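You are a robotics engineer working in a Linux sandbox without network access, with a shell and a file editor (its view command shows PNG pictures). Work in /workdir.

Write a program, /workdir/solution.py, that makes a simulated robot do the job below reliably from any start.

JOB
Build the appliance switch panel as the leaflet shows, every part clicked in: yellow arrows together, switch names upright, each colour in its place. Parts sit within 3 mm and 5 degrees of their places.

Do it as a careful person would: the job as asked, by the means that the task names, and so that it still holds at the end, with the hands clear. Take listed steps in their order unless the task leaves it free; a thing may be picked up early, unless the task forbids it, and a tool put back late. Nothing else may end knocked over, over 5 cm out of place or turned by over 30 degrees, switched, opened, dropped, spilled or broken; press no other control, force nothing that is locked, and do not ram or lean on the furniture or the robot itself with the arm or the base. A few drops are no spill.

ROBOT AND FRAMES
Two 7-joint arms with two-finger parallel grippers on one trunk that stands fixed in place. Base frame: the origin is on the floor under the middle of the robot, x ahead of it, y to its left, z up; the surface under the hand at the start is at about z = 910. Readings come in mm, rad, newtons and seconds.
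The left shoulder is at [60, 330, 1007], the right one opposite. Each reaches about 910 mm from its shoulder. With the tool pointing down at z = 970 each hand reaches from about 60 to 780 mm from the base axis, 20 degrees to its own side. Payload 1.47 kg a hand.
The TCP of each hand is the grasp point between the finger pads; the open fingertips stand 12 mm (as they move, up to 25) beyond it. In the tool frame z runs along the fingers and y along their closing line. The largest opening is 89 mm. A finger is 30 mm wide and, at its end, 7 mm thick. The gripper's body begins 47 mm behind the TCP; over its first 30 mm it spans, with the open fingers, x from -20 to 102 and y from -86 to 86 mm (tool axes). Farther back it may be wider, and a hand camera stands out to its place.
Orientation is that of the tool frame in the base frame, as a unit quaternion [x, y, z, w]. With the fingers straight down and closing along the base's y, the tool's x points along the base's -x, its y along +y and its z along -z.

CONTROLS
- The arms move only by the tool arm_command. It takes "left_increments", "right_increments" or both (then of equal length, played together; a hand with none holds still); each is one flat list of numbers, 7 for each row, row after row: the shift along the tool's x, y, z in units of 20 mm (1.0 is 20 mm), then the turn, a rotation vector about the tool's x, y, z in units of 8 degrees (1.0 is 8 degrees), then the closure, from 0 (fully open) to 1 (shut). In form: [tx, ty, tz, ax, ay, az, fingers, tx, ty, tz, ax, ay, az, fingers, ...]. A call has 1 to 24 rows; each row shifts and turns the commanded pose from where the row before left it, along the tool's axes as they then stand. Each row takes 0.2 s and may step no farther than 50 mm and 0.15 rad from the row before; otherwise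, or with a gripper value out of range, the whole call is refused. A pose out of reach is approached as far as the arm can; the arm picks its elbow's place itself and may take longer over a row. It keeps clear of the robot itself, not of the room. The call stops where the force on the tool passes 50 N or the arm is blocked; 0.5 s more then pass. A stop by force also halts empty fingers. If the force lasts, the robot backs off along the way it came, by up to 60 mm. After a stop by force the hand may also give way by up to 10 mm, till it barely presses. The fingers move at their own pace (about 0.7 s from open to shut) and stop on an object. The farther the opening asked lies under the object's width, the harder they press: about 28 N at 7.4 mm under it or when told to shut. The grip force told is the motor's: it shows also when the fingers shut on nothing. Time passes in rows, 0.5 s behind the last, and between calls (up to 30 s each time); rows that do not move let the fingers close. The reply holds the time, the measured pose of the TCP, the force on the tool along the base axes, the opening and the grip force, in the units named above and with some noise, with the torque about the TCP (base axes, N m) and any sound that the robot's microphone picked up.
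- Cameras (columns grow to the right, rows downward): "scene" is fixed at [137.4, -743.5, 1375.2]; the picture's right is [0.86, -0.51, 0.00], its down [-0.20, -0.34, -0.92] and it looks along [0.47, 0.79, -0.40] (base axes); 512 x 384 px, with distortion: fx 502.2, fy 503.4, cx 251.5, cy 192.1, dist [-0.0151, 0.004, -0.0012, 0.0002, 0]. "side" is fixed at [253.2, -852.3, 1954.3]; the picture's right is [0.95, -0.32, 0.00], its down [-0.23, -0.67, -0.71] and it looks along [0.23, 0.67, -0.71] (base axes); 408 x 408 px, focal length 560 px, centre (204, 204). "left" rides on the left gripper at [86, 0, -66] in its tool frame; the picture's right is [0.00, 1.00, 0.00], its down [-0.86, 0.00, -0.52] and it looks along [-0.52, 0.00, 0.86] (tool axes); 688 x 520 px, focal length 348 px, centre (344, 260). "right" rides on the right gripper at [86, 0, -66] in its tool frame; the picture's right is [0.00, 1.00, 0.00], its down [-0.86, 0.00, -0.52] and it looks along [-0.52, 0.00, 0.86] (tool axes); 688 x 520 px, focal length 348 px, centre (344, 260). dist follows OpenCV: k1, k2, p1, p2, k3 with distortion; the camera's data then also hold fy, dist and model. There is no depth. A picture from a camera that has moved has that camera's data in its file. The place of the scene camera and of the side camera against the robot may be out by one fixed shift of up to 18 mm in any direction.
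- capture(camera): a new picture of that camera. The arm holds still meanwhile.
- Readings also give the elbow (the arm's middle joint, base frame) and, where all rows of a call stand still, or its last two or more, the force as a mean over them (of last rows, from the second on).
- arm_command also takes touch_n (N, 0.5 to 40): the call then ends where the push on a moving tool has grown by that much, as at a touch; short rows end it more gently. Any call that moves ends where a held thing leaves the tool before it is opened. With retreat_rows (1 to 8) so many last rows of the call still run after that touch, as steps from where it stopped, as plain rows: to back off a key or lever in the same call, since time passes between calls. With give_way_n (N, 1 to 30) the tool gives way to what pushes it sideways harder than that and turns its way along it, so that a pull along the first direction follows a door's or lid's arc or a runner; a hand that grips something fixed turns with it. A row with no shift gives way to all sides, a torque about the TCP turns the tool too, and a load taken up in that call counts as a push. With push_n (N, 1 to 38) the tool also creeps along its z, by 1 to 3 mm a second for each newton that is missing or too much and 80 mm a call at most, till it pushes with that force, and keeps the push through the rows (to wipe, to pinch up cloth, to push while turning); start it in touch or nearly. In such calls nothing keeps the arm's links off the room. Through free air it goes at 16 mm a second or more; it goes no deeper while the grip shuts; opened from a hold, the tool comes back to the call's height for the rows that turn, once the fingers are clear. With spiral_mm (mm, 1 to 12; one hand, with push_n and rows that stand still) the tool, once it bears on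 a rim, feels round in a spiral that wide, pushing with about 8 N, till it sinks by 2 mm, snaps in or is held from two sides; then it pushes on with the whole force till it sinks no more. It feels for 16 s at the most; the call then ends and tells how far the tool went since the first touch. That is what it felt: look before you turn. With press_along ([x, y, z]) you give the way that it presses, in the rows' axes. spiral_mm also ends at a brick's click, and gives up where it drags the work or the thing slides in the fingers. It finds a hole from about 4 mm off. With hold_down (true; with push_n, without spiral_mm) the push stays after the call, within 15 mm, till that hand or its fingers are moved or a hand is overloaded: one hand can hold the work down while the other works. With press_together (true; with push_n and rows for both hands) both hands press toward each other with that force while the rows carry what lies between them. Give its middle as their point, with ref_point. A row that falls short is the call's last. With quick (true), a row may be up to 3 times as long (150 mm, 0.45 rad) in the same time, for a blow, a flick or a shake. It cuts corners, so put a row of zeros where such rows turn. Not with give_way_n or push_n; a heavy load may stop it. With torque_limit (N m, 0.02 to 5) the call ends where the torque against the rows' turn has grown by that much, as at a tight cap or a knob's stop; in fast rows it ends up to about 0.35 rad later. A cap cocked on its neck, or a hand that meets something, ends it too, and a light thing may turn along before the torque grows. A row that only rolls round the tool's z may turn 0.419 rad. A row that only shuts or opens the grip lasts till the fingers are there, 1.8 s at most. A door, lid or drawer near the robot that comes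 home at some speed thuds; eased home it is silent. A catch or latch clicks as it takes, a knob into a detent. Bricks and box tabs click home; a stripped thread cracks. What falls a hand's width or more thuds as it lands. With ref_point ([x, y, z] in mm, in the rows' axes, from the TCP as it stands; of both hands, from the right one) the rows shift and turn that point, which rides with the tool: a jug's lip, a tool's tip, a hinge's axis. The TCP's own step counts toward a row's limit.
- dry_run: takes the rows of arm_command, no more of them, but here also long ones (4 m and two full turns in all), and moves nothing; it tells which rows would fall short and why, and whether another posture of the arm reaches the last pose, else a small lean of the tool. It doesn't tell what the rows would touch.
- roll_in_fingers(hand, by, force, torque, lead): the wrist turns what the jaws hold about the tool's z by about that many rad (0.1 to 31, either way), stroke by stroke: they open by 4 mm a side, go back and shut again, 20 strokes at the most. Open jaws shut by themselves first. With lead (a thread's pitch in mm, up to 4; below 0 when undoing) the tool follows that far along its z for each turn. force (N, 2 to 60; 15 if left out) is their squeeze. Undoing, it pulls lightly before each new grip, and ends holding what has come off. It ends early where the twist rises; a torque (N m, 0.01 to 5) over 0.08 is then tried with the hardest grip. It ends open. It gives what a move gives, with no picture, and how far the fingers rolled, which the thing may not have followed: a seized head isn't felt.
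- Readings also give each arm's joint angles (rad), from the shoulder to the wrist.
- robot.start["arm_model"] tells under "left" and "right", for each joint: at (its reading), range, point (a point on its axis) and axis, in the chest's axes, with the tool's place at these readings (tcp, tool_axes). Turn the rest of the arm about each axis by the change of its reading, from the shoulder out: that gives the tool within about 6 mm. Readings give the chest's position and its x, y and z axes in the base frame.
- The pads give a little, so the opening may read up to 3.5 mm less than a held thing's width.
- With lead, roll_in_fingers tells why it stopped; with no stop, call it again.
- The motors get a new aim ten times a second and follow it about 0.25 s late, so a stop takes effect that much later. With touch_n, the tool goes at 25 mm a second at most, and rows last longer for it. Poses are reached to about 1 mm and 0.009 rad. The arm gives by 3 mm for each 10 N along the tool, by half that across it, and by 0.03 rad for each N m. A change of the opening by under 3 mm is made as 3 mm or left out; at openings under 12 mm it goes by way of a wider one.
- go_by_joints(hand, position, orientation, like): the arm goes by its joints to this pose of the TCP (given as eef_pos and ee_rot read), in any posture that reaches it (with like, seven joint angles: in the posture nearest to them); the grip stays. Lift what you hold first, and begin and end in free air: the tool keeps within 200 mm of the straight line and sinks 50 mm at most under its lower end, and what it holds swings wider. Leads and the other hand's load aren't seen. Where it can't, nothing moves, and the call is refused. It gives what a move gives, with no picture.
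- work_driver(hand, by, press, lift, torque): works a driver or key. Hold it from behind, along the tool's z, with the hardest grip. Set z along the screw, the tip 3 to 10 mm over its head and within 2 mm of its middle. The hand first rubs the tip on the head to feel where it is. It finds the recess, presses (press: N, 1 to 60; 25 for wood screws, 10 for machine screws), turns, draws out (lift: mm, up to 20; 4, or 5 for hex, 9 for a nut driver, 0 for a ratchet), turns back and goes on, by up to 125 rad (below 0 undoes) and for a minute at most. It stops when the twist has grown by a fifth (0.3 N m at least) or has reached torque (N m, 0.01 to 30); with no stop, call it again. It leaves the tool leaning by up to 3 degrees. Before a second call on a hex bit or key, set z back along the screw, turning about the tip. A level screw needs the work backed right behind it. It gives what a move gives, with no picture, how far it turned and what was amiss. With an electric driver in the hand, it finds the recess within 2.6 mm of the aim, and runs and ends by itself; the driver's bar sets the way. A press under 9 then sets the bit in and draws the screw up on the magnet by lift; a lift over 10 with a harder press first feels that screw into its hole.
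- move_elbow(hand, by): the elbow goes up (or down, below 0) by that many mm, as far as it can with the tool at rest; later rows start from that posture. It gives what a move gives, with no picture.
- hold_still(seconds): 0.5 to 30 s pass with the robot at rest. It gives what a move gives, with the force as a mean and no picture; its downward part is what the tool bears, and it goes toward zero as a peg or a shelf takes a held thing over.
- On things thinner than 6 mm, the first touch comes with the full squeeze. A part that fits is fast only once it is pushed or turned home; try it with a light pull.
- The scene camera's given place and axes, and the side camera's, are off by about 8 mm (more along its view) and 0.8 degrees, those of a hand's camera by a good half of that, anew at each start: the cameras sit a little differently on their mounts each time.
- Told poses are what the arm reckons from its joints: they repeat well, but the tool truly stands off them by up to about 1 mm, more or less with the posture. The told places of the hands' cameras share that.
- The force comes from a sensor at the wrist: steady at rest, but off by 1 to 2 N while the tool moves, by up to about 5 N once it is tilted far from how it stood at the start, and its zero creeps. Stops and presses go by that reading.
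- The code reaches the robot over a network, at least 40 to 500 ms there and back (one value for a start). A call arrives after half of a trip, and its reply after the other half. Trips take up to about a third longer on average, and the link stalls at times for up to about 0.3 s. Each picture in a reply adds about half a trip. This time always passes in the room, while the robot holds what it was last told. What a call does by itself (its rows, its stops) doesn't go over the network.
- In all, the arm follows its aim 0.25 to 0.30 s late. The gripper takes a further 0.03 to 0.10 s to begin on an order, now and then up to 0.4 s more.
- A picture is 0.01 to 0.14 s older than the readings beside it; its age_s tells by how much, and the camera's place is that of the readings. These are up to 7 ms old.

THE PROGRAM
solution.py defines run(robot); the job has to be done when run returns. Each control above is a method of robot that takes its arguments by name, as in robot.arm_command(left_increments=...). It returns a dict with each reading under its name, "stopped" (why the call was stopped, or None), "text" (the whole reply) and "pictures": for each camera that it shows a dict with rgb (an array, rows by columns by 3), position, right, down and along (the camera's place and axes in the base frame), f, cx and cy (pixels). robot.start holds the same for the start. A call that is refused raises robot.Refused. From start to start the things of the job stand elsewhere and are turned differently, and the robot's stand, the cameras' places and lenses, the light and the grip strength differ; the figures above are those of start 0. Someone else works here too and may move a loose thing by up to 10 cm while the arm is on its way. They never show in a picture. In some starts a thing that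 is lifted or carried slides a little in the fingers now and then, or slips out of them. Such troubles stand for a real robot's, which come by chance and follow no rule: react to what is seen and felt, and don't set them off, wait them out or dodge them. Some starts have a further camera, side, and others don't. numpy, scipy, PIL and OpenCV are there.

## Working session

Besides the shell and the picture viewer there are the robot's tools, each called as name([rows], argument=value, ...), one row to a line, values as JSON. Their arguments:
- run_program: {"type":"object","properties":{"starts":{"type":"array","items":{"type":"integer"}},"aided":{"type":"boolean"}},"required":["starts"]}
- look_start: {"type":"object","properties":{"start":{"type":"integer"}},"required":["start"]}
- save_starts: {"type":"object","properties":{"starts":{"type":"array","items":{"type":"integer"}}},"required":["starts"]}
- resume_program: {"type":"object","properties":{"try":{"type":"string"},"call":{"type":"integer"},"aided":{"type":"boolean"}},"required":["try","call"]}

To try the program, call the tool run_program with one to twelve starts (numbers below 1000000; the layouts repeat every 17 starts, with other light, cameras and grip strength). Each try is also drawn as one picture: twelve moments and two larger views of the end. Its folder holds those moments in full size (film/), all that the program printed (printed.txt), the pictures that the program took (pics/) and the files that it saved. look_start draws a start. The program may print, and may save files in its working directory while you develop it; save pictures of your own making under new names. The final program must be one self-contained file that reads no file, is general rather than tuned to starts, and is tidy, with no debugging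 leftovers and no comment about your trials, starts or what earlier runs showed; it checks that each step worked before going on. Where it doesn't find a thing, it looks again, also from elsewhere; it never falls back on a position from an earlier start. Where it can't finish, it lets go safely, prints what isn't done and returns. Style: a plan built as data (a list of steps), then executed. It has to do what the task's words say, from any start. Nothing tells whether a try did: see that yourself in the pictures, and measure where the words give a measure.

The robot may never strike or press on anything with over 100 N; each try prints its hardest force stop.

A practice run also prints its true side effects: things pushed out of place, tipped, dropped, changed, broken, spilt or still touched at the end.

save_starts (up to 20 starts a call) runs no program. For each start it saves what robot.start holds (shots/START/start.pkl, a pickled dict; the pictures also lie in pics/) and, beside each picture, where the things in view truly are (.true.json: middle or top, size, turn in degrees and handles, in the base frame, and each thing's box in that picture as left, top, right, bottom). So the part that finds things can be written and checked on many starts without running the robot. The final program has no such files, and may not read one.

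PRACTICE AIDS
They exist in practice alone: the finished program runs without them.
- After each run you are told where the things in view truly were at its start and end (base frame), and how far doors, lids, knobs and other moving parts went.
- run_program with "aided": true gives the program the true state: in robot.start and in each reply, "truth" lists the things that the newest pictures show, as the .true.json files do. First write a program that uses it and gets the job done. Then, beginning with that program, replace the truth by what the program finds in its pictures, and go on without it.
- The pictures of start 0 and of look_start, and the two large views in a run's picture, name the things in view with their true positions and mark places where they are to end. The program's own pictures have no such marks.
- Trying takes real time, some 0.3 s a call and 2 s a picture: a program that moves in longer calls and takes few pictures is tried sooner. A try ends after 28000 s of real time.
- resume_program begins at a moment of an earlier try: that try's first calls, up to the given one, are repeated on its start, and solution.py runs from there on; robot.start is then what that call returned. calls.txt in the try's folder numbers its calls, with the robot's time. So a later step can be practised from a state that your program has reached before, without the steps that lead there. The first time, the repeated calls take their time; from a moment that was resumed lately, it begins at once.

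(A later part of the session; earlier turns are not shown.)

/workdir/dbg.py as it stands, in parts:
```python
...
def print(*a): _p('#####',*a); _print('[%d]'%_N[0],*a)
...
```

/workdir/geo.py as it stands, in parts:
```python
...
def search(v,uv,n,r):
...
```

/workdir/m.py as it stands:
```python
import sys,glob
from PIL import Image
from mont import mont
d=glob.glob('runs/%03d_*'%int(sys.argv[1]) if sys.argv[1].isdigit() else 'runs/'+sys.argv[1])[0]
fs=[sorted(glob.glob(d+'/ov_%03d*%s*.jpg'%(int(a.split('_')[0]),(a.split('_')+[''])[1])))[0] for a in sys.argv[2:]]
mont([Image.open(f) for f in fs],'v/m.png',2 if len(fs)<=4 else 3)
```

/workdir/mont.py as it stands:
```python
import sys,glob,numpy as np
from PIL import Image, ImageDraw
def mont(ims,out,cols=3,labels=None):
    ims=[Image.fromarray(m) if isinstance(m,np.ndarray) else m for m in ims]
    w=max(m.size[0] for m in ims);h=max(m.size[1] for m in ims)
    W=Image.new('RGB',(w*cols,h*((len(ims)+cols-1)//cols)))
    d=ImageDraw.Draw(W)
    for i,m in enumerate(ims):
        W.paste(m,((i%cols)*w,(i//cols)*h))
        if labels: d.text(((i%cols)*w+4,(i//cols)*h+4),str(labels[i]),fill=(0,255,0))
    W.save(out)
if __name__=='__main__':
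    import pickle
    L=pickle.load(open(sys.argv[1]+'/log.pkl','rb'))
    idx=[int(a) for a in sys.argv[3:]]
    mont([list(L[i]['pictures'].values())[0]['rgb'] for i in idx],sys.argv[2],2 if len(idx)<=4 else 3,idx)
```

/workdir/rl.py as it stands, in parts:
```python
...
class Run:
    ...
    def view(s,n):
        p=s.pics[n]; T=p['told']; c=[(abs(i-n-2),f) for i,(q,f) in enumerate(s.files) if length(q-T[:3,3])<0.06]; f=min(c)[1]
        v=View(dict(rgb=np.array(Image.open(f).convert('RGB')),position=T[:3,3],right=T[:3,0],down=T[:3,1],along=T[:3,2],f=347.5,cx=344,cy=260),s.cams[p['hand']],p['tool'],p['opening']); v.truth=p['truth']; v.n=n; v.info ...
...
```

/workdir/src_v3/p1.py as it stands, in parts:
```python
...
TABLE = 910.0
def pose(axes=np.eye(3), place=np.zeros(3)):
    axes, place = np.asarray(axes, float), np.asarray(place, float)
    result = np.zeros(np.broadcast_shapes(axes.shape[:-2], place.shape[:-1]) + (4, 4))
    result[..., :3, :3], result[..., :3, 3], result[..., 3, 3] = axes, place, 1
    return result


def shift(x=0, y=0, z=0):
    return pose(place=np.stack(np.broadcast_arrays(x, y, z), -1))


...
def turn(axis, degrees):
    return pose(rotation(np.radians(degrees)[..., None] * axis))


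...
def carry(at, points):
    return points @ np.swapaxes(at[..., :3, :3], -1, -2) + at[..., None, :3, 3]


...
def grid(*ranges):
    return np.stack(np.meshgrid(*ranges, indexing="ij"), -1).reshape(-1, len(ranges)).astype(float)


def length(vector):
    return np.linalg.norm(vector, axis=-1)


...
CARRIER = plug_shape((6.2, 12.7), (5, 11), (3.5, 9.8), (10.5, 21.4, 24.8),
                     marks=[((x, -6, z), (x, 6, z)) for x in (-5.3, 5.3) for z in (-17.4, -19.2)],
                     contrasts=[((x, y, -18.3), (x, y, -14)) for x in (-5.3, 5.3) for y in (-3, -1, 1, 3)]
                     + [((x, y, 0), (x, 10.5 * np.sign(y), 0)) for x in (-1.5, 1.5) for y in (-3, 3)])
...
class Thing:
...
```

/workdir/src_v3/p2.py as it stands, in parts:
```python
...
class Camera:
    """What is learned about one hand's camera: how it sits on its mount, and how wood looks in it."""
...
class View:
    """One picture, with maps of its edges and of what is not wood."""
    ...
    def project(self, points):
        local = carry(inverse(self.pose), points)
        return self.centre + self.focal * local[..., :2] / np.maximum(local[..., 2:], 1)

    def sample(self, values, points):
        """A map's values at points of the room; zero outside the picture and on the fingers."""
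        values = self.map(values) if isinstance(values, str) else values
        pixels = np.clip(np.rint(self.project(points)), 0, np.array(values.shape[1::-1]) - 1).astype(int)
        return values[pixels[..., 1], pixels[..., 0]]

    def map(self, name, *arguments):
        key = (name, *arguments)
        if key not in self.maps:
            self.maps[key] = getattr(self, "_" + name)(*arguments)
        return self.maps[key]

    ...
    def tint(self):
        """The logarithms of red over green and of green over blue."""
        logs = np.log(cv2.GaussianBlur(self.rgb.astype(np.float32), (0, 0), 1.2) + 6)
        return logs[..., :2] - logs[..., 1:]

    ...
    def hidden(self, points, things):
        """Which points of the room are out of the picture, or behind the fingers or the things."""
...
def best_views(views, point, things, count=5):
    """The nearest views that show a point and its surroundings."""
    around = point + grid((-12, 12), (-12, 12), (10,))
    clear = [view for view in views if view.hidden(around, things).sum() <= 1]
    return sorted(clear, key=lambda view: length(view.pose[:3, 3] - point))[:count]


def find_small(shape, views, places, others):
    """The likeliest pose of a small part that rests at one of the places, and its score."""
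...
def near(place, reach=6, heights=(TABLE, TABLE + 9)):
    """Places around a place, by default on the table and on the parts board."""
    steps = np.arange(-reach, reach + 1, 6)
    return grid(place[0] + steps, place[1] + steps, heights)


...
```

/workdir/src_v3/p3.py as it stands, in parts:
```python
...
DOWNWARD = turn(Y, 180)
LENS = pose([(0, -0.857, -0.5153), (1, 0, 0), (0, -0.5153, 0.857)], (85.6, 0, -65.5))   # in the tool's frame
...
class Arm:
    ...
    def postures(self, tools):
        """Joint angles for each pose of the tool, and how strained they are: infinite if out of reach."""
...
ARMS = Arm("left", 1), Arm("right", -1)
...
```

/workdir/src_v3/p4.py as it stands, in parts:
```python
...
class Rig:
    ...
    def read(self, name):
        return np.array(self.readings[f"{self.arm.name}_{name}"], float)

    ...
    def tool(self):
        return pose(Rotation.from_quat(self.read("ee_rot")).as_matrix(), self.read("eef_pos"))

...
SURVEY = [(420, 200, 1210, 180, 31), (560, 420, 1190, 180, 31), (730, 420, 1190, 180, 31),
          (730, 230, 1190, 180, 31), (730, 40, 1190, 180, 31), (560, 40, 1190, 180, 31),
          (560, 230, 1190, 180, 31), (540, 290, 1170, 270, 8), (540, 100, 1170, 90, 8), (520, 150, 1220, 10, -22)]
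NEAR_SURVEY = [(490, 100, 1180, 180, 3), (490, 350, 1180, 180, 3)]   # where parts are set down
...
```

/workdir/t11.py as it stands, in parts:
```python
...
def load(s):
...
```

```bash
cd /workdir; ls runs/027_start49/ | grep hold; python3 m.py 027_start49 $(ls runs/027_start49/ | grep hold | head -6 | sed 's/ov_//;s/.jpg//')
```

```text
ov_025_hold.jpg
ov_029_hold.jpg
ov_030_hold.jpg
ov_061_hold.jpg
ov_062_hold.jpg
ov_093_hold.jpg
ov_099_hold.jpg
```

View /workdir/v/m.png

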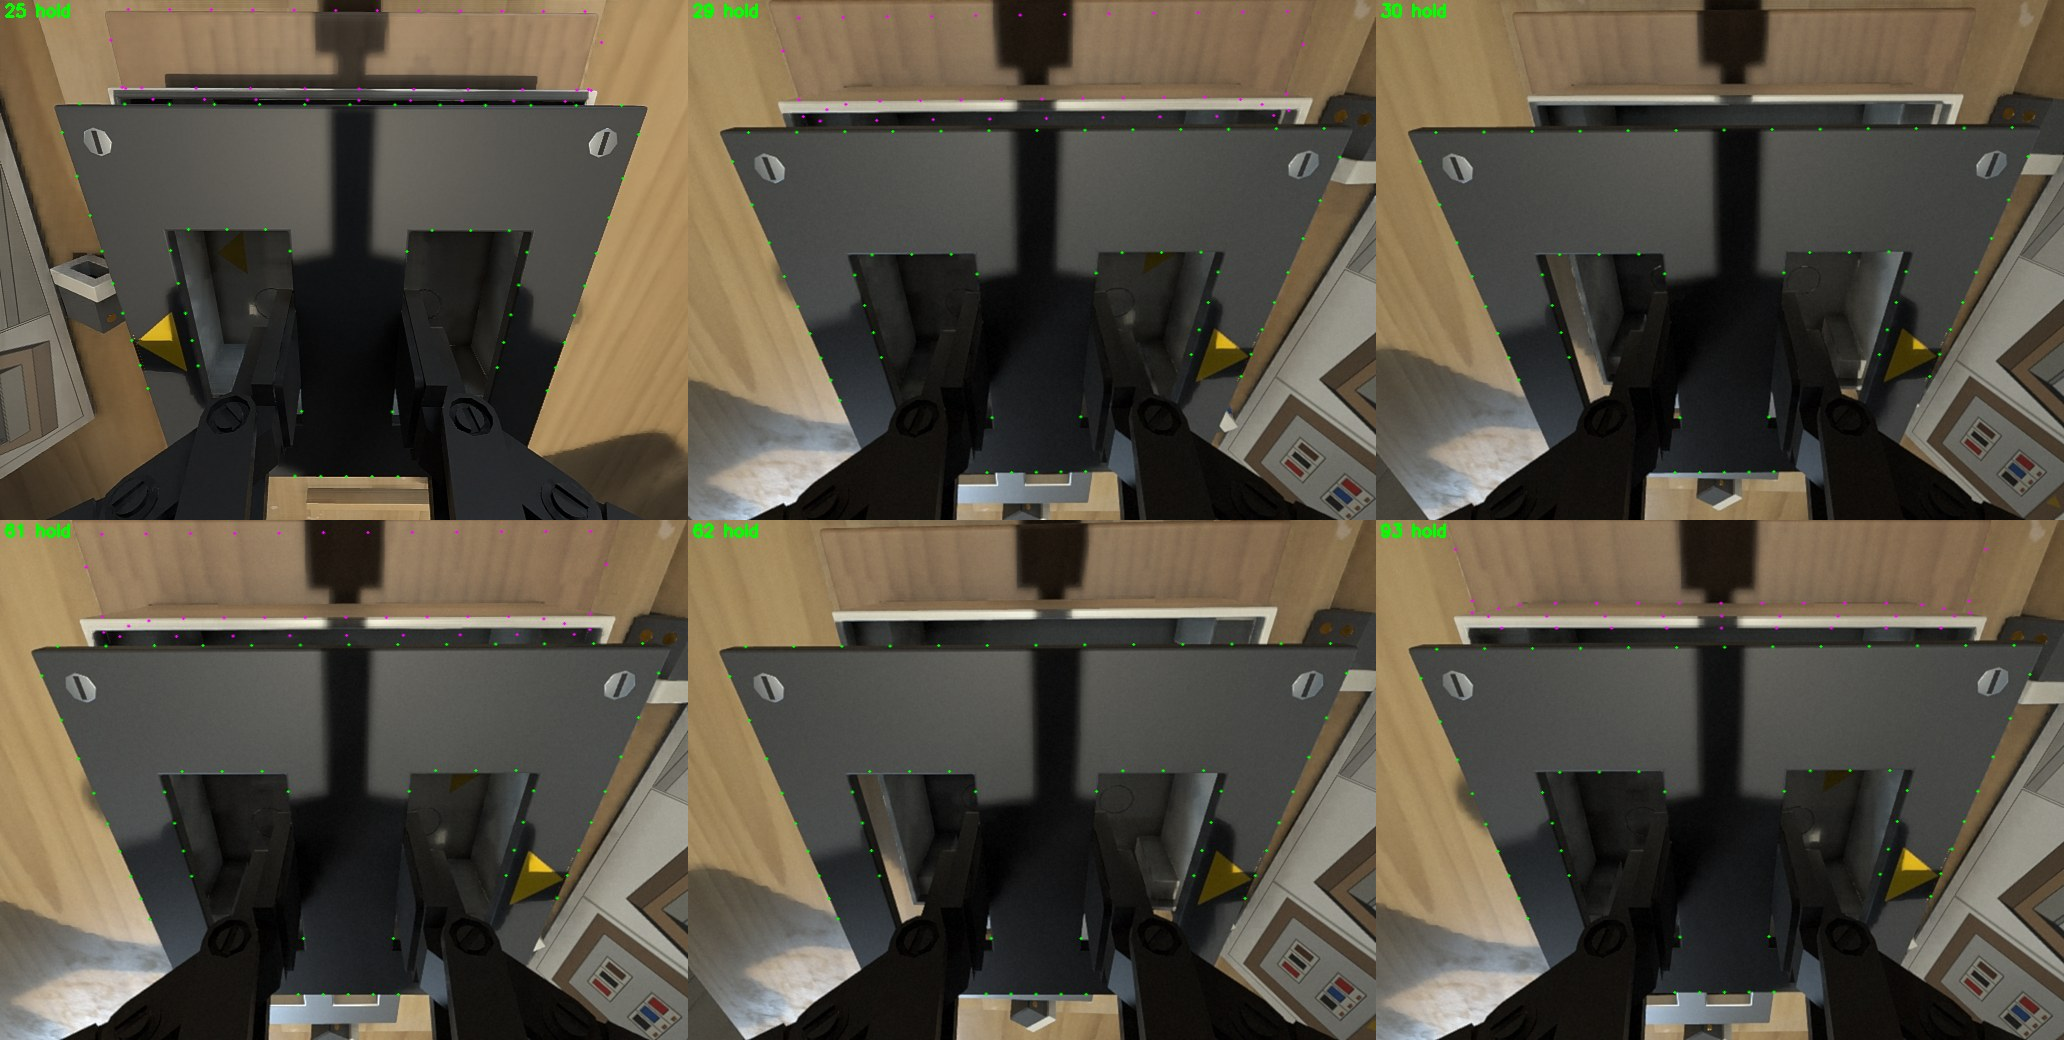

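```bash
cd /workdir; f=runs/026_start47/dbg.txt; n=$(grep -n " c787 " $f | cut -d: -f1); sed -n "$((n-2)),\$p" $f | cut -c1-150; echo; f=runs/026_start37/dbg.txt; n=$(grep -n "face plate is clicked" $f | cut -d: -f1); tail -n +$n $f | grep -v PIC | grep -v ' c[0-9]* [lr] ' | cut -c1-170 | head -24;  echo; f=runs/026_start38/dbg.txt; n=$(grep -n "face plate is clicked" $f | cut -d: -f1); tail -n +$n $f | grep -v PIC | grep -v ' c[0-9]* [lr] ' | cut -c1-170 | head -24
```

```text
2829 ##### The fuse module is clicked in.
2829 inspect 
2835     c787 l go_   [ 670.4  195.9 1064. ] F [-1.2 -0.1  0.8] o 45.5   dq 0.01
2837     c788 l go_   [ 709.4  187.1 1004.9] F [-1.3 -0.3  0.7] o 45.5   dq 0.03
2840     c789 l arm 2  [ 709.   187.3 1004.2] F [-1.3 -0.2  0.8] o 88.8   
2842     c790 PIC 202
2845     c791 l go_   [ 669.6  196.7 1064.1] F [-1.8  0.2  0.7] o 88.8   dq 0.02
2851     c792 l go_   [ 703.2  183.2 1053.6] F [-1.7 -0.2  0.6] o 88.8   dq 0.01
2853     c793 l go_   [ 703.8  183.4 1004. ] F [-1.8 -0.1  0.8] o 88.8   dq 0.01
2856     c794 PIC 203
2856   ->  False [714.8 170.7 930.3] z [0.67, -0.74, 0.0] agr [ 90.9 100. ] TRUE fuse module d[-1.2  1.7 -0.7] tilt 90/90 yaw 30.4/132.0
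2856 next_move  fuse module
2858   MOVE  lying left cost 2.1 w 38/49  tilt 8 -> 8 [ 324.2 -176.   922.2]
2858 pick 
2864     c795 l arm 2  [ 703.7  183.6 1004. ] F [-1.7 -0.1  0.9] o 48.8   
2867     c796 l go_   [ 703.5  182.4 1053.4] F [-1.3 -0.4  1. ] o 48.8   dq 0.02
2871     c797 l go_   [731.8 156.2 998.3] F [-1.7  0.1  1.1] o 48.8   dq 0.03
2873     c798 PIC 204
2873   align pick [ 0.   0.   0.2 -0.2  0.1 -0. ] agr 1.00 TRUE fuse module d[-1.2  1.7 -0.5] tilt 90/90 yaw -20.7/132.0
2875     c799 l arm 1  [731.6 156.2 989.8] F [-1.6 -0.3  1.2] o 48.8   
2881     c800 l arm 15 {'touch_n': 6} [732.4 156.3 952.7] F [-1.5 -0.1  0.8] o 48.8   
2883     c801 l arm 1  [732.1 155.9 952.7] F [-1.5 -0.3  0.7] o 48.8   
2884     c802 l arm 1  [731.2 156.5 953.8] F [-1.3 -0.1  0.7] o 48.8   
2888     c803 l arm 2  [731.2 156.5 953.9] F [-1.4 -0.4  0.8] o 38.5   
2893     c804 l arm 4  [731.2 156.  998.9] F [-1.5 -0.4  0.5] o 38.5   
2893 set_down 
2905     c805 l go_   [ 168.9  961.7 1179. ] F [-1.4 -0.5  0.5] o 38.5   dq 0.01
2914     c806 l go_   [-500.5  227.8 1261.7] F [-1.5 -0.3  0.3] o 38.5   dq 0.03
2918     c807 l go_   [-500.5  227.8 1261.7] F [-1.5 -0.3  0.3] o 38.5   dq 0.94
2918 ##### Setback: go_by_joints was refused: it found no way there; nothing moved.
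2918 let_go
2918 set_down 
2920     c808 l go_   [-500.5  227.8 1261.7] F [-1.5 -0.3  0.3] o 38.5   dq 0.93
2920 ##### Setback: go_by_joints was refused: it found no way there; nothing moved.
2920 let_go
2920 set_down 
2922     c809 l go_   [-500.5  227.8 1261.7] F [-1.5 -0.3  0.3] o 38.5   dq 0.93
2922 ##### Setback: go_by_joints was refused: it found no way there; nothing moved.
2922 let_go
2922 set_down 
2924     c810 l go_   [-500.5  227.8 1261.7] F [-1.5 -0.3  0.3] o 38.5   dq 0.93
2924 ##### The hand did not get to its rest: go_by_joints was refused: it found no way there; nothing moved.
2924 ##### Not done: fuse module, face plate, brown fuse carrier, black fuse carrier, red fuse carrier.

1769 ##### The face plate is clicked in.
1769 inspect brown fuse carrier
1785   -> brown fuse carrier False [501.1 400.6 912.9] z [-0.19, -0.7, 0.69] agr [55.9 58.7] TRUE brown fuse carrier d[-36.9 -74.4  -4.1] tilt 47/81 yaw -95.0/39.0
1785 ##### Setback: the brown fuse carrier is not where it was.
1785 let_go
1912 interpret
1920   mounts [array([ 1. , -0.5,  2.6, -0.5,  0. , -0.2]), array([-1.3, -3.4, -3.7, -0.3, -0. ,  0. ])] spots 50
1920     [457.   21.3 965.6] -2 0.95 TRUE back box block d[ 0.1 -0.7  0.1] tilt 2/2 yaw -2.3/-2.0
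1920    red fuse carrier [600.3 442.9 917.4] 121 0.85 TRUE red fuse carrier d[ 0.3 -0.1  0.4] tilt 78/81 yaw 120.6/-54.0
1920    black fuse carrier [661.2 361.5 926.3] 114 0.91 TRUE black fuse carrier d[ 0.2 -0.5  0.3] tilt 90/90 yaw 114.3/-144.0
1920     [569.   47.9 921.4] -88 0.95 
1920     [ 910.5   88.2 1023.7] -84 0.80 
1920 inspect red fuse carrier
1948   -> red fuse carrier True [601.  442.6 917.1] z [-0.58, 0.8, 0.13] agr [93.2 95.9] TRUE red fuse carrier d[ 1.  -0.4  0.1] tilt 83/81 yaw 126.8/-54.0
1948 inspect black fuse carrier
1957   -> black fuse carrier True [661.6 361.7 926.8] z [0.78, 0.62, 0.0] agr [88.6 86.5] TRUE black fuse carrier d[ 0.6 -0.3  0.8] tilt 90/90 yaw -48.4/-144.0
1957 search_panel
1978 ##### Setback: the brown fuse carrier is not to be seen.
1978 let_go
2090 interpret
2096   mounts [array([ 1. , -0.5,  2.6, -0.5,  0. , -0.2]), array([-1.3, -3.4, -3.7, -0.3, -0. ,  0. ])] spots 49
2096     [456.8  21.2 965.6] -2 0.96 TRUE back box block d[-0.  -0.8  0.1] tilt 2/2 yaw -2.3/-2.0
2096    red fuse carrier [600.7 442.9 917.7] 127 0.89 TRUE red fuse carrier d[ 0.7 -0.1  0.7] tilt 81/81 yaw 127.4/-54.0
2096    black fuse carrier [661.5 361.5 926.5] -119 0.91 TRUE black fuse carrier d[ 0.5 -0.5  0.5] tilt 90/90 yaw -118.7/-144.0

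1714 ##### The face plate is clicked in.
1714 inspect brown fuse carrier
1739   -> black fuse carrier True [585.7 472.2 917.1] z [-0.87, 0.47, 0.13] agr [79.  81.1] TRUE brown fuse carrier d[0.7 0.2 0.1] tilt 82/83 yaw 141.8/-28.0
1739 inspect black fuse carrier
1750   -> black fuse carrier True [691.3 499.5 916.7] z [0.98, 0.13, 0.18] agr [83.6 89.2] TRUE black fuse carrier d[ 0.3  0.5 -0.3] tilt 80/81 yaw 9.0/-172.0
1750 search_panel
1775 inspect 
1790   ->  False [ 511.5  125.7 1008.8] z [0.03, -0.91, -0.41] agr [81.5 82.6] TRUE brown fuse carrier d[ -73.5 -346.3   91.8] tilt 114/83 yaw 82.6/-28.0
1790 next_move  brown fuse carrier
1791 ##### Setback: no grip on the brown fuse carrier is free.
1791 let_go
1905 interpret
```

```bash
cd /workdir; python3 - <<'E'
from PIL import Image
from mont import mont
import glob
fs=[glob.glob(f'shots/{s}/pics/*scene.png')[0] for s in range(17) if glob.glob(f'shots/{s}/pics/*scene.png')]
print(len(fs))
mont([Image.open(f).resize((400,300)) for f in fs],'v/m.png',5)
E
```

```text
17
```

View /workdir/v/m.png

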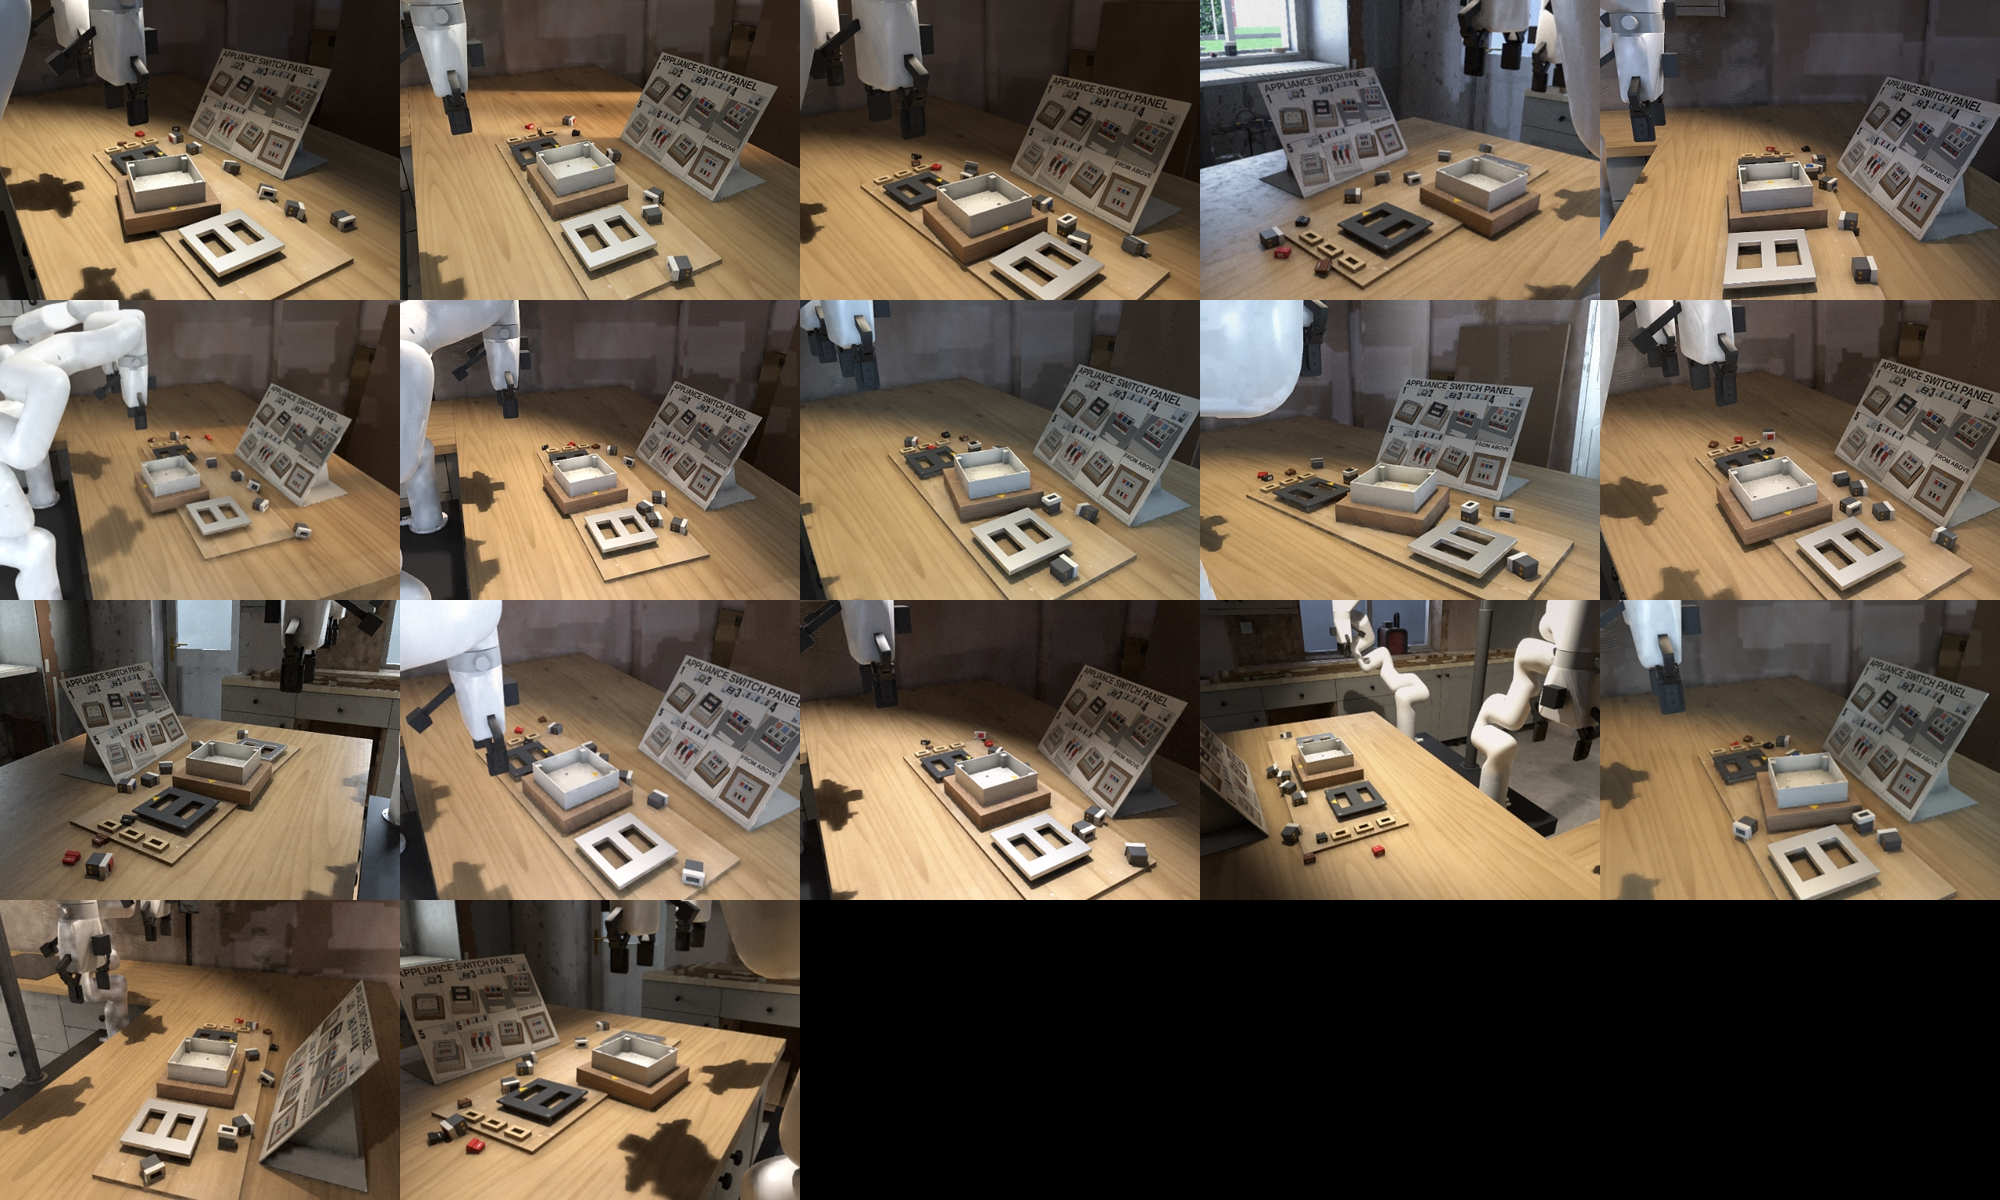

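```bash
cd /workdir; export OMP_NUM_THREADS=1 OPENBLAS_NUM_THREADS=1; cat t23.py; cat > t32.py <<'E'
from rl import *
R=Run('026_start37')
ns=[p['n'] for p in R.pics if 545<p['call']<612]; print(ns)
V=[R.view(n) for n in ns]
P=np.array([538,475,917.])
ims=[]
for v in best_views(V,P,[],6):
    c=v.project(P[None])[0].astype(int); print(v.n,c,length(v.pose[:3,3]-P))
    sl=np.s_[max(c[1]-40,0):c[1]+40,max(c[0]-50,0):c[0]+50]
    f=((v.map('foreign')[sl].astype(float)+1)*127).astype(np.uint8)
    ims+=[Image.fromarray(v.rgb[sl]).resize((300,240)),Image.fromarray(f).convert('RGB').resize((300,240))]
mont(ims,'v/m.png',4)
E
python3 t32.py
```

```text
# survey regression: small parts found vs truth
import time,sys,pickle
import rl; from rl import *
from z1 import truths,survey
def views_for(s):
    if s.isdigit():
        cams={a:Camera() for a in ARMS}; L=survey(int(s)); V=[]
        for l in L[2:11]+L[12:21]+L[:2]:
            h,p=list(l['pictures'].items())[0]; st=l['state']
            V.append(View(p,cams[ARMS[h=='right']],pose(Rotation.from_quat(st[h+'_ee_rot']).as_matrix(),st[h+'_eef_pos']),st[h+'_opening']))
        for c in cams.values(): learn_wood(c,[v for v in V if v.camera is c])
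        return cams,V,truths(L)
    R=Run(s); V=[R.view(i) for i in range(20)]; T={}
    for c in R.cams.values(): c.mount=np.eye(4)
    for v in V:
        for t in v.truth: T[t['name']+str(tuple(np.round(np.array(t['centre'])/9)))]=t
    return {a:R.cams[a.name] for a in ARMS},V,T
_b=blobs; NB=[]
def bl(*a,**k):
    r=_b(*a,**k); NB.append(len(r)); return r
rl.blobs=bl
SC=[]; _f=find_small
def fs(*a):
    r=_f(*a); SC.append(float(r[1])); return r
rl.find_small=fs
for s in sys.argv[1:]:
    t0=time.time(); cams,V,T=views_for(s); NB.clear(); SC.clear()
    class G: cameras=cams
    S=Scene(G); S.interpret(V,[x.shape for x in PLAN]); out=[]
    for k,t in T.items():
        if 'module' in k or 'carrier' in k:
            p=min(S.loose[2:],key=lambda p:length(p.middle-t['centre'])); d=length(p.middle-t['centre']); tilt=np.degrees(np.arccos(np.clip(p.pose[2,2],-1,1)))
            if d>4 or abs(tilt-t['tilt'])>12 or (p.name and p.name not in k): out.append('%s d %.0f tilt %.0f/%d %s'%(k[:18],d,tilt,t['tilt'],p.name))
    sc=sorted([round(x,2) for x in SC]); print(s,[x for x in sc if 0.52<x<0.85],len(S.loose),'blobs',NB,'%.0fs'%(time.time()-t0),out,flush=True)
[95, 96, 97, 98, 99, 100, 101, 102, 103, 104, 105, 106, 107, 108, 109, 110, 111, 112, 113, 114, 115, 116, 117]
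117 [412 131] 118.76956283012638
96 [271 259] 277.05477627334875
```

View /workdir/v/m.png

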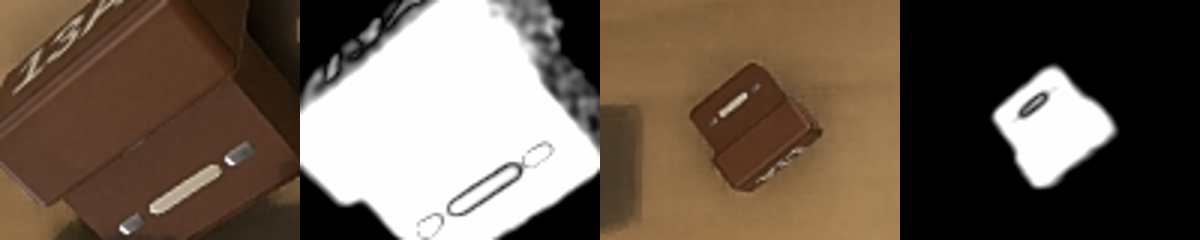

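```bash
cd /workdir; export OMP_NUM_THREADS=1 OPENBLAS_NUM_THREADS=1; cat > t33.py <<'E'
from rl import *
import os,re
# colour statistics of carriers in close views, using logged inspect results
out=[]
for d in sorted(glob.glob('runs/026*'))+['runs/018_start8']:
    if not os.path.exists(d+'/pics.pkl'): continue
    R=Run(d[5:]); L=open(d+'/dbg.txt').read().split('\n'); pics=[]
    seen=0
    for l in L:
        m=re.search(r'PIC (\d+)',l)
        if m: pics.append(int(m[1]))
        m=re.search(r'-> (\w*) fuse carrier \w+ \[(.*?)\] z \[(.*?)\].*TRUE (\w+) fuse carrier d\[(.*?)\].*yaw (\S+)/',l)
        if m and length(np.array(m[5].split(),float))<2.5 and seen<14:
            seen+=1
            mid=np.array(m[2].split(),float); V=[R.view(n) for n in pics[-2:]]
            try: t,sc=find_small(CARRIER,V,near(mid,0,(TABLE,TABLE+9) if mid[2]<950 else (mid[2]-12.4,)),[])
            except Exception as e: continue
            if length(t.middle-mid)>3: continue
            row=[]
            for v in V:
                sp=carry(t.pose,CARRIER.spots); sp=sp[~v.hidden(sp,[t])]
                if len(sp)<3: continue
                ti=v.sample(v.tint()-v.camera.wood_tint,sp); px=v.sample(cv2.GaussianBlur(v.rgb,(0,0),1.2),sp)
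                row.append((np.round(np.median(ti,0)+(0.26,0),2).tolist(),np.median(px,0).astype(int).tolist()))
                out.append((d,m[4],v.n,t.pose,np.array(v.camera.wood_tint),px))
            print(d[9:],m[4][:5].ljust(5),np.round(V[0].camera.wood_tint,2).tolist(),row,flush=True)
pickle.dump(out,open('col.pkl','wb'))
E
timeout 550 python3 t33.py | sort -k2,2 -s | awk '{k=$1 $2; c[k]++; if(c[k]<=3) print}'
```

```text
start34 black [0.23000000417232513, 0.3199999928474426] [([0.16, -0.34], [22, 16, 13]), ([0.08, -0.34], [17, 15, 17])]
start34 black [0.23000000417232513, 0.3199999928474426] [([0.15, -0.28], [15, 11, 8]), ([0.09, -0.35], [13, 12, 13])]
start34 black [0.23000000417232513, 0.3199999928474426] [([0.16, -0.33], [21, 15, 13]), ([0.1, -0.35], [16, 14, 16])]
start35 black [0.14000000059604645, 0.27000001072883606] [([0.06, -0.29], [52, 53, 54]), ([0.18, -0.17], [13, 13, 14])]
start35 black [0.14000000059604645, 0.27000001072883606] [([0.26, -0.02], [19, 16, 11]), ([0.23, -0.09], [65, 55, 42])]
start35 black [0.15000000596046448, 0.23999999463558197] [([0.1, -0.23], [53, 52, 51]), ([0.11, -0.21], [82, 84, 83])]
start36 black [0.25999999046325684, 0.3700000047683716] [([0.17, -0.17], [63, 61, 55]), ([0.2, -0.23], [25, 18, 11])]
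start36 black [0.25999999046325684, 0.3700000047683716] [([0.17, -0.22], [11, 7, 6]), ([0.18, -0.23], [5, 3, 3])]
start37 black [0.23999999463558197, 0.3700000047683716] [([0.08, -0.3], [67, 56, 53]), ([0.1, -0.29], [20, 18, 16])]
start37 black [0.23999999463558197, 0.3700000047683716] [([0.07, -0.3], [69, 59, 55]), ([0.1, -0.29], [21, 19, 16])]
start37 black [0.23999999463558197, 0.3700000047683716] [([0.07, -0.3], [60, 53, 47]), ([0.09, -0.3], [21, 19, 17])]
start41 black [0.17000000178813934, 0.25999999046325684] [([0.12, -0.23], [59, 57, 48]), ([0.26, -0.04], [43, 35, 25])]
start48 black [0.23999999463558197, 0.33000001311302185] [([0.19, -0.1], [56, 47, 43]), ([0.23, -0.11], [37, 31, 22])]
start48 black [0.23999999463558197, 0.33000001311302185] [([0.23, -0.18], [12, 9, 6]), ([0.11, -0.25], [120, 95, 71])]
start48 black [0.25, 0.3499999940395355] [([0.12, -0.24], [95, 85, 74]), ([0.15, -0.22], [25, 22, 18])]
start50 black [0.17000000178813934, 0.2800000011920929] [([0.15, -0.21], [63, 62, 64]), ([0.2, -0.17], [35, 35, 34])]
start50 black [0.17000000178813934, 0.2800000011920929] [([0.16, -0.21], [60, 61, 64]), ([0.2, -0.14], [36, 35, 33])]
start50 black [0.17000000178813934, 0.2800000011920929] [([0.1, -0.28], [59, 61, 65]), ([0.2, -0.15], [36, 35, 32])]
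start8 black [0.20000000298023224, 0.36000001430511475] [([0.14, -0.33], [29, 25, 20]), ([0.16, -0.32], [17, 15, 14])]
start8 black [0.20000000298023224, 0.36000001430511475] [([0.23, -0.08], [69, 58, 42]), ([0.22, -0.1], [43, 44, 38])]
start34 brown [0.23000000417232513, 0.3199999928474426] [([0.29, -0.12], [132, 100, 81]), ([0.49, 0.05], [73, 52, 35])]
start34 brown [0.23000000417232513, 0.3199999928474426] [([0.47, 0.1], [38, 23, 12]), ([0.41, 0.05], [125, 80, 54])]
start34 brown [0.23000000417232513, 0.3199999928474426] [([0.39, -0.06], [44, 29, 20]), ([0.39, 0.09], [94, 61, 38])]
start35 brown [0.15000000596046448, 0.23999999463558197] [([0.42, 0.07], [56, 40, 29]), ([0.35, 0.05], [58, 42, 28])]
start36 brown [0.25999999046325684, 0.3700000047683716] [([0.49, 0.06], [31, 18, 9]), ([0.43, 0.1], [87, 49, 30])]
start36 brown [0.25999999046325684, 0.3700000047683716] [([0.56, 0.12], [36, 16, 6]), ([0.23, -0.21], [164, 131, 113])]
start36 brown [0.25999999046325684, 0.3700000047683716] [([0.56, 0.03], [27, 14, 6]), ([0.32, 0.02], [109, 78, 51])]
start41 brown [0.17000000178813934, 0.25999999046325684] [([0.39, -0.06], [42, 29, 22]), ([0.52, 0.04], [31, 19, 13])]
start41 brown [0.17000000178813934, 0.25999999046325684] [([0.23, -0.12], [156, 137, 122]), ([0.32, -0.0], [91, 68, 48])]
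start41 brown [0.17000000178813934, 0.25999999046325684] [([0.35, -0.14], [113, 73, 54]), ([0.47, 0.1], [48, 31, 20])]
start48 brown [0.23999999463558197, 0.33000001311302185] [([0.41, -0.01], [86, 56, 37]), ([0.47, -0.07], [16, 7, 4])]
start48 brown [0.23999999463558197, 0.33000001311302185] [([0.28, -0.02], [113, 85, 60]), ([0.46, 0.06], [30, 15, 6])]
start50 brown [0.17000000178813934, 0.2800000011920929] [([0.35, -0.08], [66, 46, 37]), ([0.41, 0.03], [45, 31, 23])]
start50 brown [0.17000000178813934, 0.2800000011920929] [([0.51, 0.03], [37, 24, 14]), ([0.45, 0.12], [78, 49, 29])]
start50 brown [0.17000000178813934, 0.2800000011920929] [([0.3, -0.08], [113, 89, 72]), ([0.45, 0.14], [58, 39, 25])]
start8 brown [0.20000000298023224, 0.36000001430511475] [([0.36, -0.03], [91, 61, 43]), ([0.4, -0.08], [62, 44, 31])]
start8 brown [0.20000000298023224, 0.36000001430511475] [([0.28, -0.1], [97, 73, 55]), ([0.4, 0.03], [56, 40, 25])]
start34 red   [0.23000000417232513, 0.3199999928474426] [([0.67, -0.07], [106, 55, 43]), ([1.02, 0.02], [91, 39, 26])]
start34 red   [0.23000000417232513, 0.3199999928474426] [([0.7, -0.07], [118, 50, 39]), ([0.9, -0.01], [81, 47, 32])]
start34 red   [0.23000000417232513, 0.3199999928474426] [([0.61, -0.05], [127, 62, 51]), ([1.0, -0.03], [94, 33, 24])]
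start35 red   [0.14000000059604645, 0.27000001072883606] [([1.16, -0.19], [64, 18, 15]), ([1.09, -0.17], [63, 21, 19])]
start35 red   [0.14000000059604645, 0.27000001072883606] [([0.75, -0.23], [64, 23, 22]), ([1.22, -0.22], [60, 16, 14])]
start36 red   [0.25999999046325684, 0.3700000047683716] [([1.02, -0.18], [126, 48, 37]), ([0.98, -0.02], [69, 42, 27])]
start36 red   [0.25999999046325684, 0.3700000047683716] [([0.92, -0.17], [125, 48, 38]), ([0.96, -0.03], [73, 46, 30])]
start37 red   [0.23999999463558197, 0.3700000047683716] [([0.42, -0.21], [84, 59, 50]), ([0.96, -0.09], [89, 42, 31])]
start37 red   [0.23999999463558197, 0.3700000047683716] [([0.63, -0.15], [88, 59, 46]), ([0.98, -0.07], [87, 47, 33])]
start37 red   [0.23999999463558197, 0.3700000047683716] [([0.9, -0.12], [135, 42, 31]), ([0.76, -0.03], [86, 44, 34])]
start41 red   [0.17000000178813934, 0.25999999046325684] [([0.72, -0.11], [126, 58, 48]), ([0.73, -0.13], [142, 75, 68])]
start48 red   [0.23999999463558197, 0.33000001311302185] [([0.63, -0.11], [34, 13, 12]), ([0.8, -0.13], [103, 41, 32])]
start50 red   [0.17000000178813934, 0.2800000011920929] [([0.71, -0.16], [141, 45, 40]), ([1.0, -0.09], [94, 32, 27])]
start50 red   [0.17000000178813934, 0.2800000011920929] [([0.91, -0.22], [118, 47, 43]), ([0.88, -0.2], [73, 30, 29])]
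start50 red   [0.17000000178813934, 0.2800000011920929] [([0.74, -0.19], [103, 44, 40]), ([0.99, -0.15], [71, 26, 18])]
start8 red   [0.20000000298023224, 0.36000001430511475] [([0.63, -0.19], [182, 73, 62]), ([0.71, -0.18], [94, 58, 47])]
start8 red   [0.20000000298023224, 0.36000001430511475] [([0.48, -0.42], [106, 66, 67]), ([1.07, -0.18], [134, 53, 44])]
start8 red   [0.20000000298023224, 0.36000001430511475] [([0.83, -0.26], [103, 33, 28]), ([0.66, -0.01], [135, 64, 41])]
```

```bash
cd /workdir; export OMP_NUM_THREADS=1 OPENBLAS_NUM_THREADS=1; cat > t34.py <<'E'
from rl import *
out=pickle.load(open('col.pkl','rb')); RS={}
SP=np.concatenate([grid(np.linspace(-5,5,4),np.linspace(-10.5,10.5,7),(0,)),grid((-6.2,6.2),np.linspace(-10.5,10.5,7),(-2.5,-5,-8)),grid(np.linspace(-4.5,4.5,4),(-12.7,12.7),(-2.5,-5,-8)),
  grid((-5,5),np.linspace(-9,9,7),(-13,-15)),grid((-3,0,3),(-11,11),(-13,-16,-19)),grid((-2,2),np.linspace(-8,8,5),(-24.8,))])
res={}
for d,name,n,P,wt,px in out:
    R=RS.setdefault(d,None) or Run(d[5:]); RS[d]=R
    v=R.view(n); t=Thing(CARRIER,P); sp=carry(P,SP); sp=sp[~v.hidden(sp,[t])]
    r=v.sample(v.tint()-v.camera.wood_tint,sp)[:,0]+0.26
    res.setdefault(name,[]).append(r)
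for name,L in res.items():
    for q in (50,70,80,90):
        a=np.array([np.percentile(r,q) for r in L]); b=np.array([np.percentile(np.r_[L[i],L[i+1]],q) for i in range(0,len(L)-1,2)])
        print(name,q,len(a),'single',np.percentile(a,[0,5,50,95,100]).round(2).tolist(),'pair',np.percentile(b,[0,5,50,95,100]).round(2).tolist())
E
python3 t34.py
cat > t35.py <<'E'
from rl import *
def cover(stations,aside=(0,0)):
    V=[]
    for side in (1,-1):
        for x,y,z,yaw,tilt in stations:
            lens=shift(x+aside[0],y*side+aside[1],z)@turn(Z,yaw*side)@turn(Y,tilt)@DOWNWARD; tool=lens@shift(*-LENS[:3,3]); T=tool@LENS
            s=ARMS[side<0].postures(tool[None])[1][0]
            if s>1.5: print('strain',side,x,y,s)
            V.append(View(dict(rgb=np.zeros((520,688,3),np.uint8),position=T[:3,3],right=T[:3,0],down=T[:3,1],along=T[:3,2],f=347.5,cx=344,cy=260),Camera(),tool,89))
    print('    ',' '.join('%4d'%y for y in range(0,751,50)))
    for x in range(900,199,-50):
        print('%4d'%x,' '.join('%4d'%len(best_views(V,np.array([x,y,922.]),[],99)) for y in range(0,751,50)))
cover(SURVEY); cover(NEAR_SURVEY+SURVEY)
E
python3 t35.py; python3 - <<'E'
import glob,json
ys=[]
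for f in glob.glob('/workdir/shots/*/pics/*.true.json'):
    for t in (lambda j: j if isinstance(j,list) else j.get('things',j))(json.load(open(f))):
        if 'carrier' in t['name'] or 'module' in t['name']: ys.append(tuple(t['centre'][:2]))
import numpy as np
a=np.array(list(set(ys))); print(a.min(0),a.max(0),np.percentile(a,[3,97],axis=0))
E
```

```text
brown 50 68 single [0.22, 0.3, 0.43, 0.54, 0.63] pair [0.23, 0.31, 0.42, 0.5, 0.51]
brown 70 68 single [0.24, 0.34, 0.47, 0.61, 0.7] pair [0.28, 0.36, 0.47, 0.55, 0.6]
brown 80 68 single [0.27, 0.37, 0.48, 0.66, 0.72] pair [0.32, 0.38, 0.5, 0.62, 0.68]
brown 90 68 single [0.29, 0.39, 0.5, 0.7, 0.75] pair [0.41, 0.41, 0.53, 0.68, 0.72]
red 50 44 single [0.63, 0.7, 1.05, 1.2, 1.22] pair [0.79, 0.9, 1.0, 1.14, 1.15]
red 70 44 single [0.79, 0.85, 1.12, 1.29, 1.35] pair [1.05, 1.05, 1.14, 1.25, 1.26]
red 80 44 single [0.83, 1.0, 1.16, 1.33, 1.37] pair [1.09, 1.1, 1.2, 1.29, 1.29]
red 90 44 single [0.9, 1.08, 1.22, 1.36, 1.39] pair [1.15, 1.15, 1.24, 1.36, 1.36]
black 50 62 single [0.09, 0.09, 0.13, 0.23, 0.26] pair [0.1, 0.1, 0.13, 0.22, 0.24]
black 70 62 single [0.1, 0.11, 0.18, 0.28, 0.33] pair [0.11, 0.12, 0.16, 0.26, 0.27]
black 80 62 single [0.11, 0.12, 0.21, 0.32, 0.34] pair [0.12, 0.13, 0.19, 0.29, 0.3]
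black 90 62 single [0.11, 0.13, 0.24, 0.34, 0.4] pair [0.13, 0.14, 0.24, 0.33, 0.34]
        0   50  100  150  200  250  300  350  400  450  500  550  600  650  700  750
 900    6    5    5    5    4    4    3    3    3    3    2    2    2    2    1    1
 850    6    5    5    5    4    4    3    3    3    3    2    2    2    2    1    0
 800    6    6    6    4    4    5    4    4    3    3    2    2    2    2    0    0
 750    6    5    6    6    6    6    4    3    3    3    2    2    2    1    0    0
 700   10    8    8    9    9    9    6    5    5    5    3    2    2    2    0    0
 650   12    8    6    8    8    9    5    5    6    5    2    1    2    2    0    0
 600   10    9    7    7    7    7    7    6    6    4    2    1    1    1    0    0
 550    8    7    6    6    6    6    5    4    4    3    1    1    1    1    0    0
 500    8    7    4    6    6    6    4    3    4    3    1    0    1    1    0    0
 450    8    6    4    4    5    5    4    3    3    3    1    0    0    1    0    0
 400    2    3    2    3    3    3    2    1    1    1    0    0    0    0    0    0
 350    2    1    3    3    3    3    2    0    1    1    0    0    0    0    0    0
 300    0    2    1    2    2    2    1    1    0    1    0    0    0    0    0    0
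 250    0    1    1    1    1    1    1    1    0    0    0    0    0    0    0    0
 200    0    0    0    0    0    0    0    0    0    0    0    0    0    0    0    0
        0   50  100  150  200  250  300  350  400  450  500  550  600  650  700  750
 900    6    5    5    5    4    4    3    3    3    3    2    2    2    2    1    1
 850    6    5    5    5    4    4    3    3    3    3    2    2    2    2    1    0
 800    6    6    6    4    4    5    4    4    3    3    2    2    2    2    0    0
 750    6    5    6    6    6    6    4    3    3    3    2    2    2    1    0    0
 700   10    8    8    9    9    9    6    5    5    5    3    2    2    2    0    0
 650   12    8    6    8    8    9    5    5    6    5    2    1    2    2    0    0
 600   10    9    7    7    7    7    7    6    6    4    2    1    1    1    0    0
 550    8    7    6    6    6    6    5    4    4    3    1    1    1    1    0    0
 500   10    9    6    8    8    8    6    4    5    4    2    1    1    1    0    0
 450   10    8    6    6    7    7    6    4    4    4    2    1    0    1    0    0
 400    4    5    4    5    5    5    4    2    2    2    1    1    0    0    0    0
 350    4    3    6    6    5    5    4    2    2    2    1    1    1    0    0    0
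 300    2    4    4    5    4    4    3    3    1    2    1    1    1    0    0    0
 250    2    3    3    3    3    2    2    3    2    1    0    0    1    1    0    0
 200    2    2    1    1    2    1    1    1    2    1    0    0    0    1    0    0
[ 472. -415.] [762. 524.] [[ 516.53 -355.47]
 [ 746.94  480.35]]
```

```bash
cd /workdir; grep -n -B8 "630.9  -21.4 1014.7" runs/026_start48/dbg.txt | grep PIC; grep -n -B12 "622.4    4.5 1012.4" runs/026_start41/dbg.txt | grep PIC;  grep -n -B12 "499.    -2.3 1022.4" runs/026_start34/dbg.txt | grep PIC; grep -n -B12 "511.5  125.7 1008.8" runs/026_start38/dbg.txt | grep PIC; ls runs/026_start48/ov_16[5-9]* runs/026_start41/ov_2{09,10}*
```

```text
1328-4415     c1018 PIC 166
1330-4419     c1020 PIC 167
1122-3115     c867 PIC 209
1124-3120     c869 PIC 210
1012-3443     c780 PIC 138
1014-3450     c782 PIC 139
784-1758     c596 PIC 122
787-1764     c599 PIC 123
790-1769     c602 PIC 124
793-1785     c604 PIC 125
795-1790     c606 PIC 126
runs/026_start41/ov_209_insp.jpg
runs/026_start41/ov_210_insp.jpg
runs/026_start48/ov_165_hold.jpg
runs/026_start48/ov_166_insp.jpg
runs/026_start48/ov_167_insp.jpg
runs/026_start48/ov_168_pick.jpg
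runs/026_start48/ov_169_hold.jpg
```

```bash
cd /workdir; python3 - <<'E'
from PIL import Image
from mont import mont
import glob
fs=[glob.glob(f'runs/026_start{s}/ov_{n}_insp.jpg')[0] for s,n in ((48,166),(48,167),(41,209),(41,210),(34,138),(34,139))]
mont([Image.open(f).crop((144,60,544,400)).resize((600,510)) for f in fs],'v/m.png',3)
E
```

```text
(no output)
```

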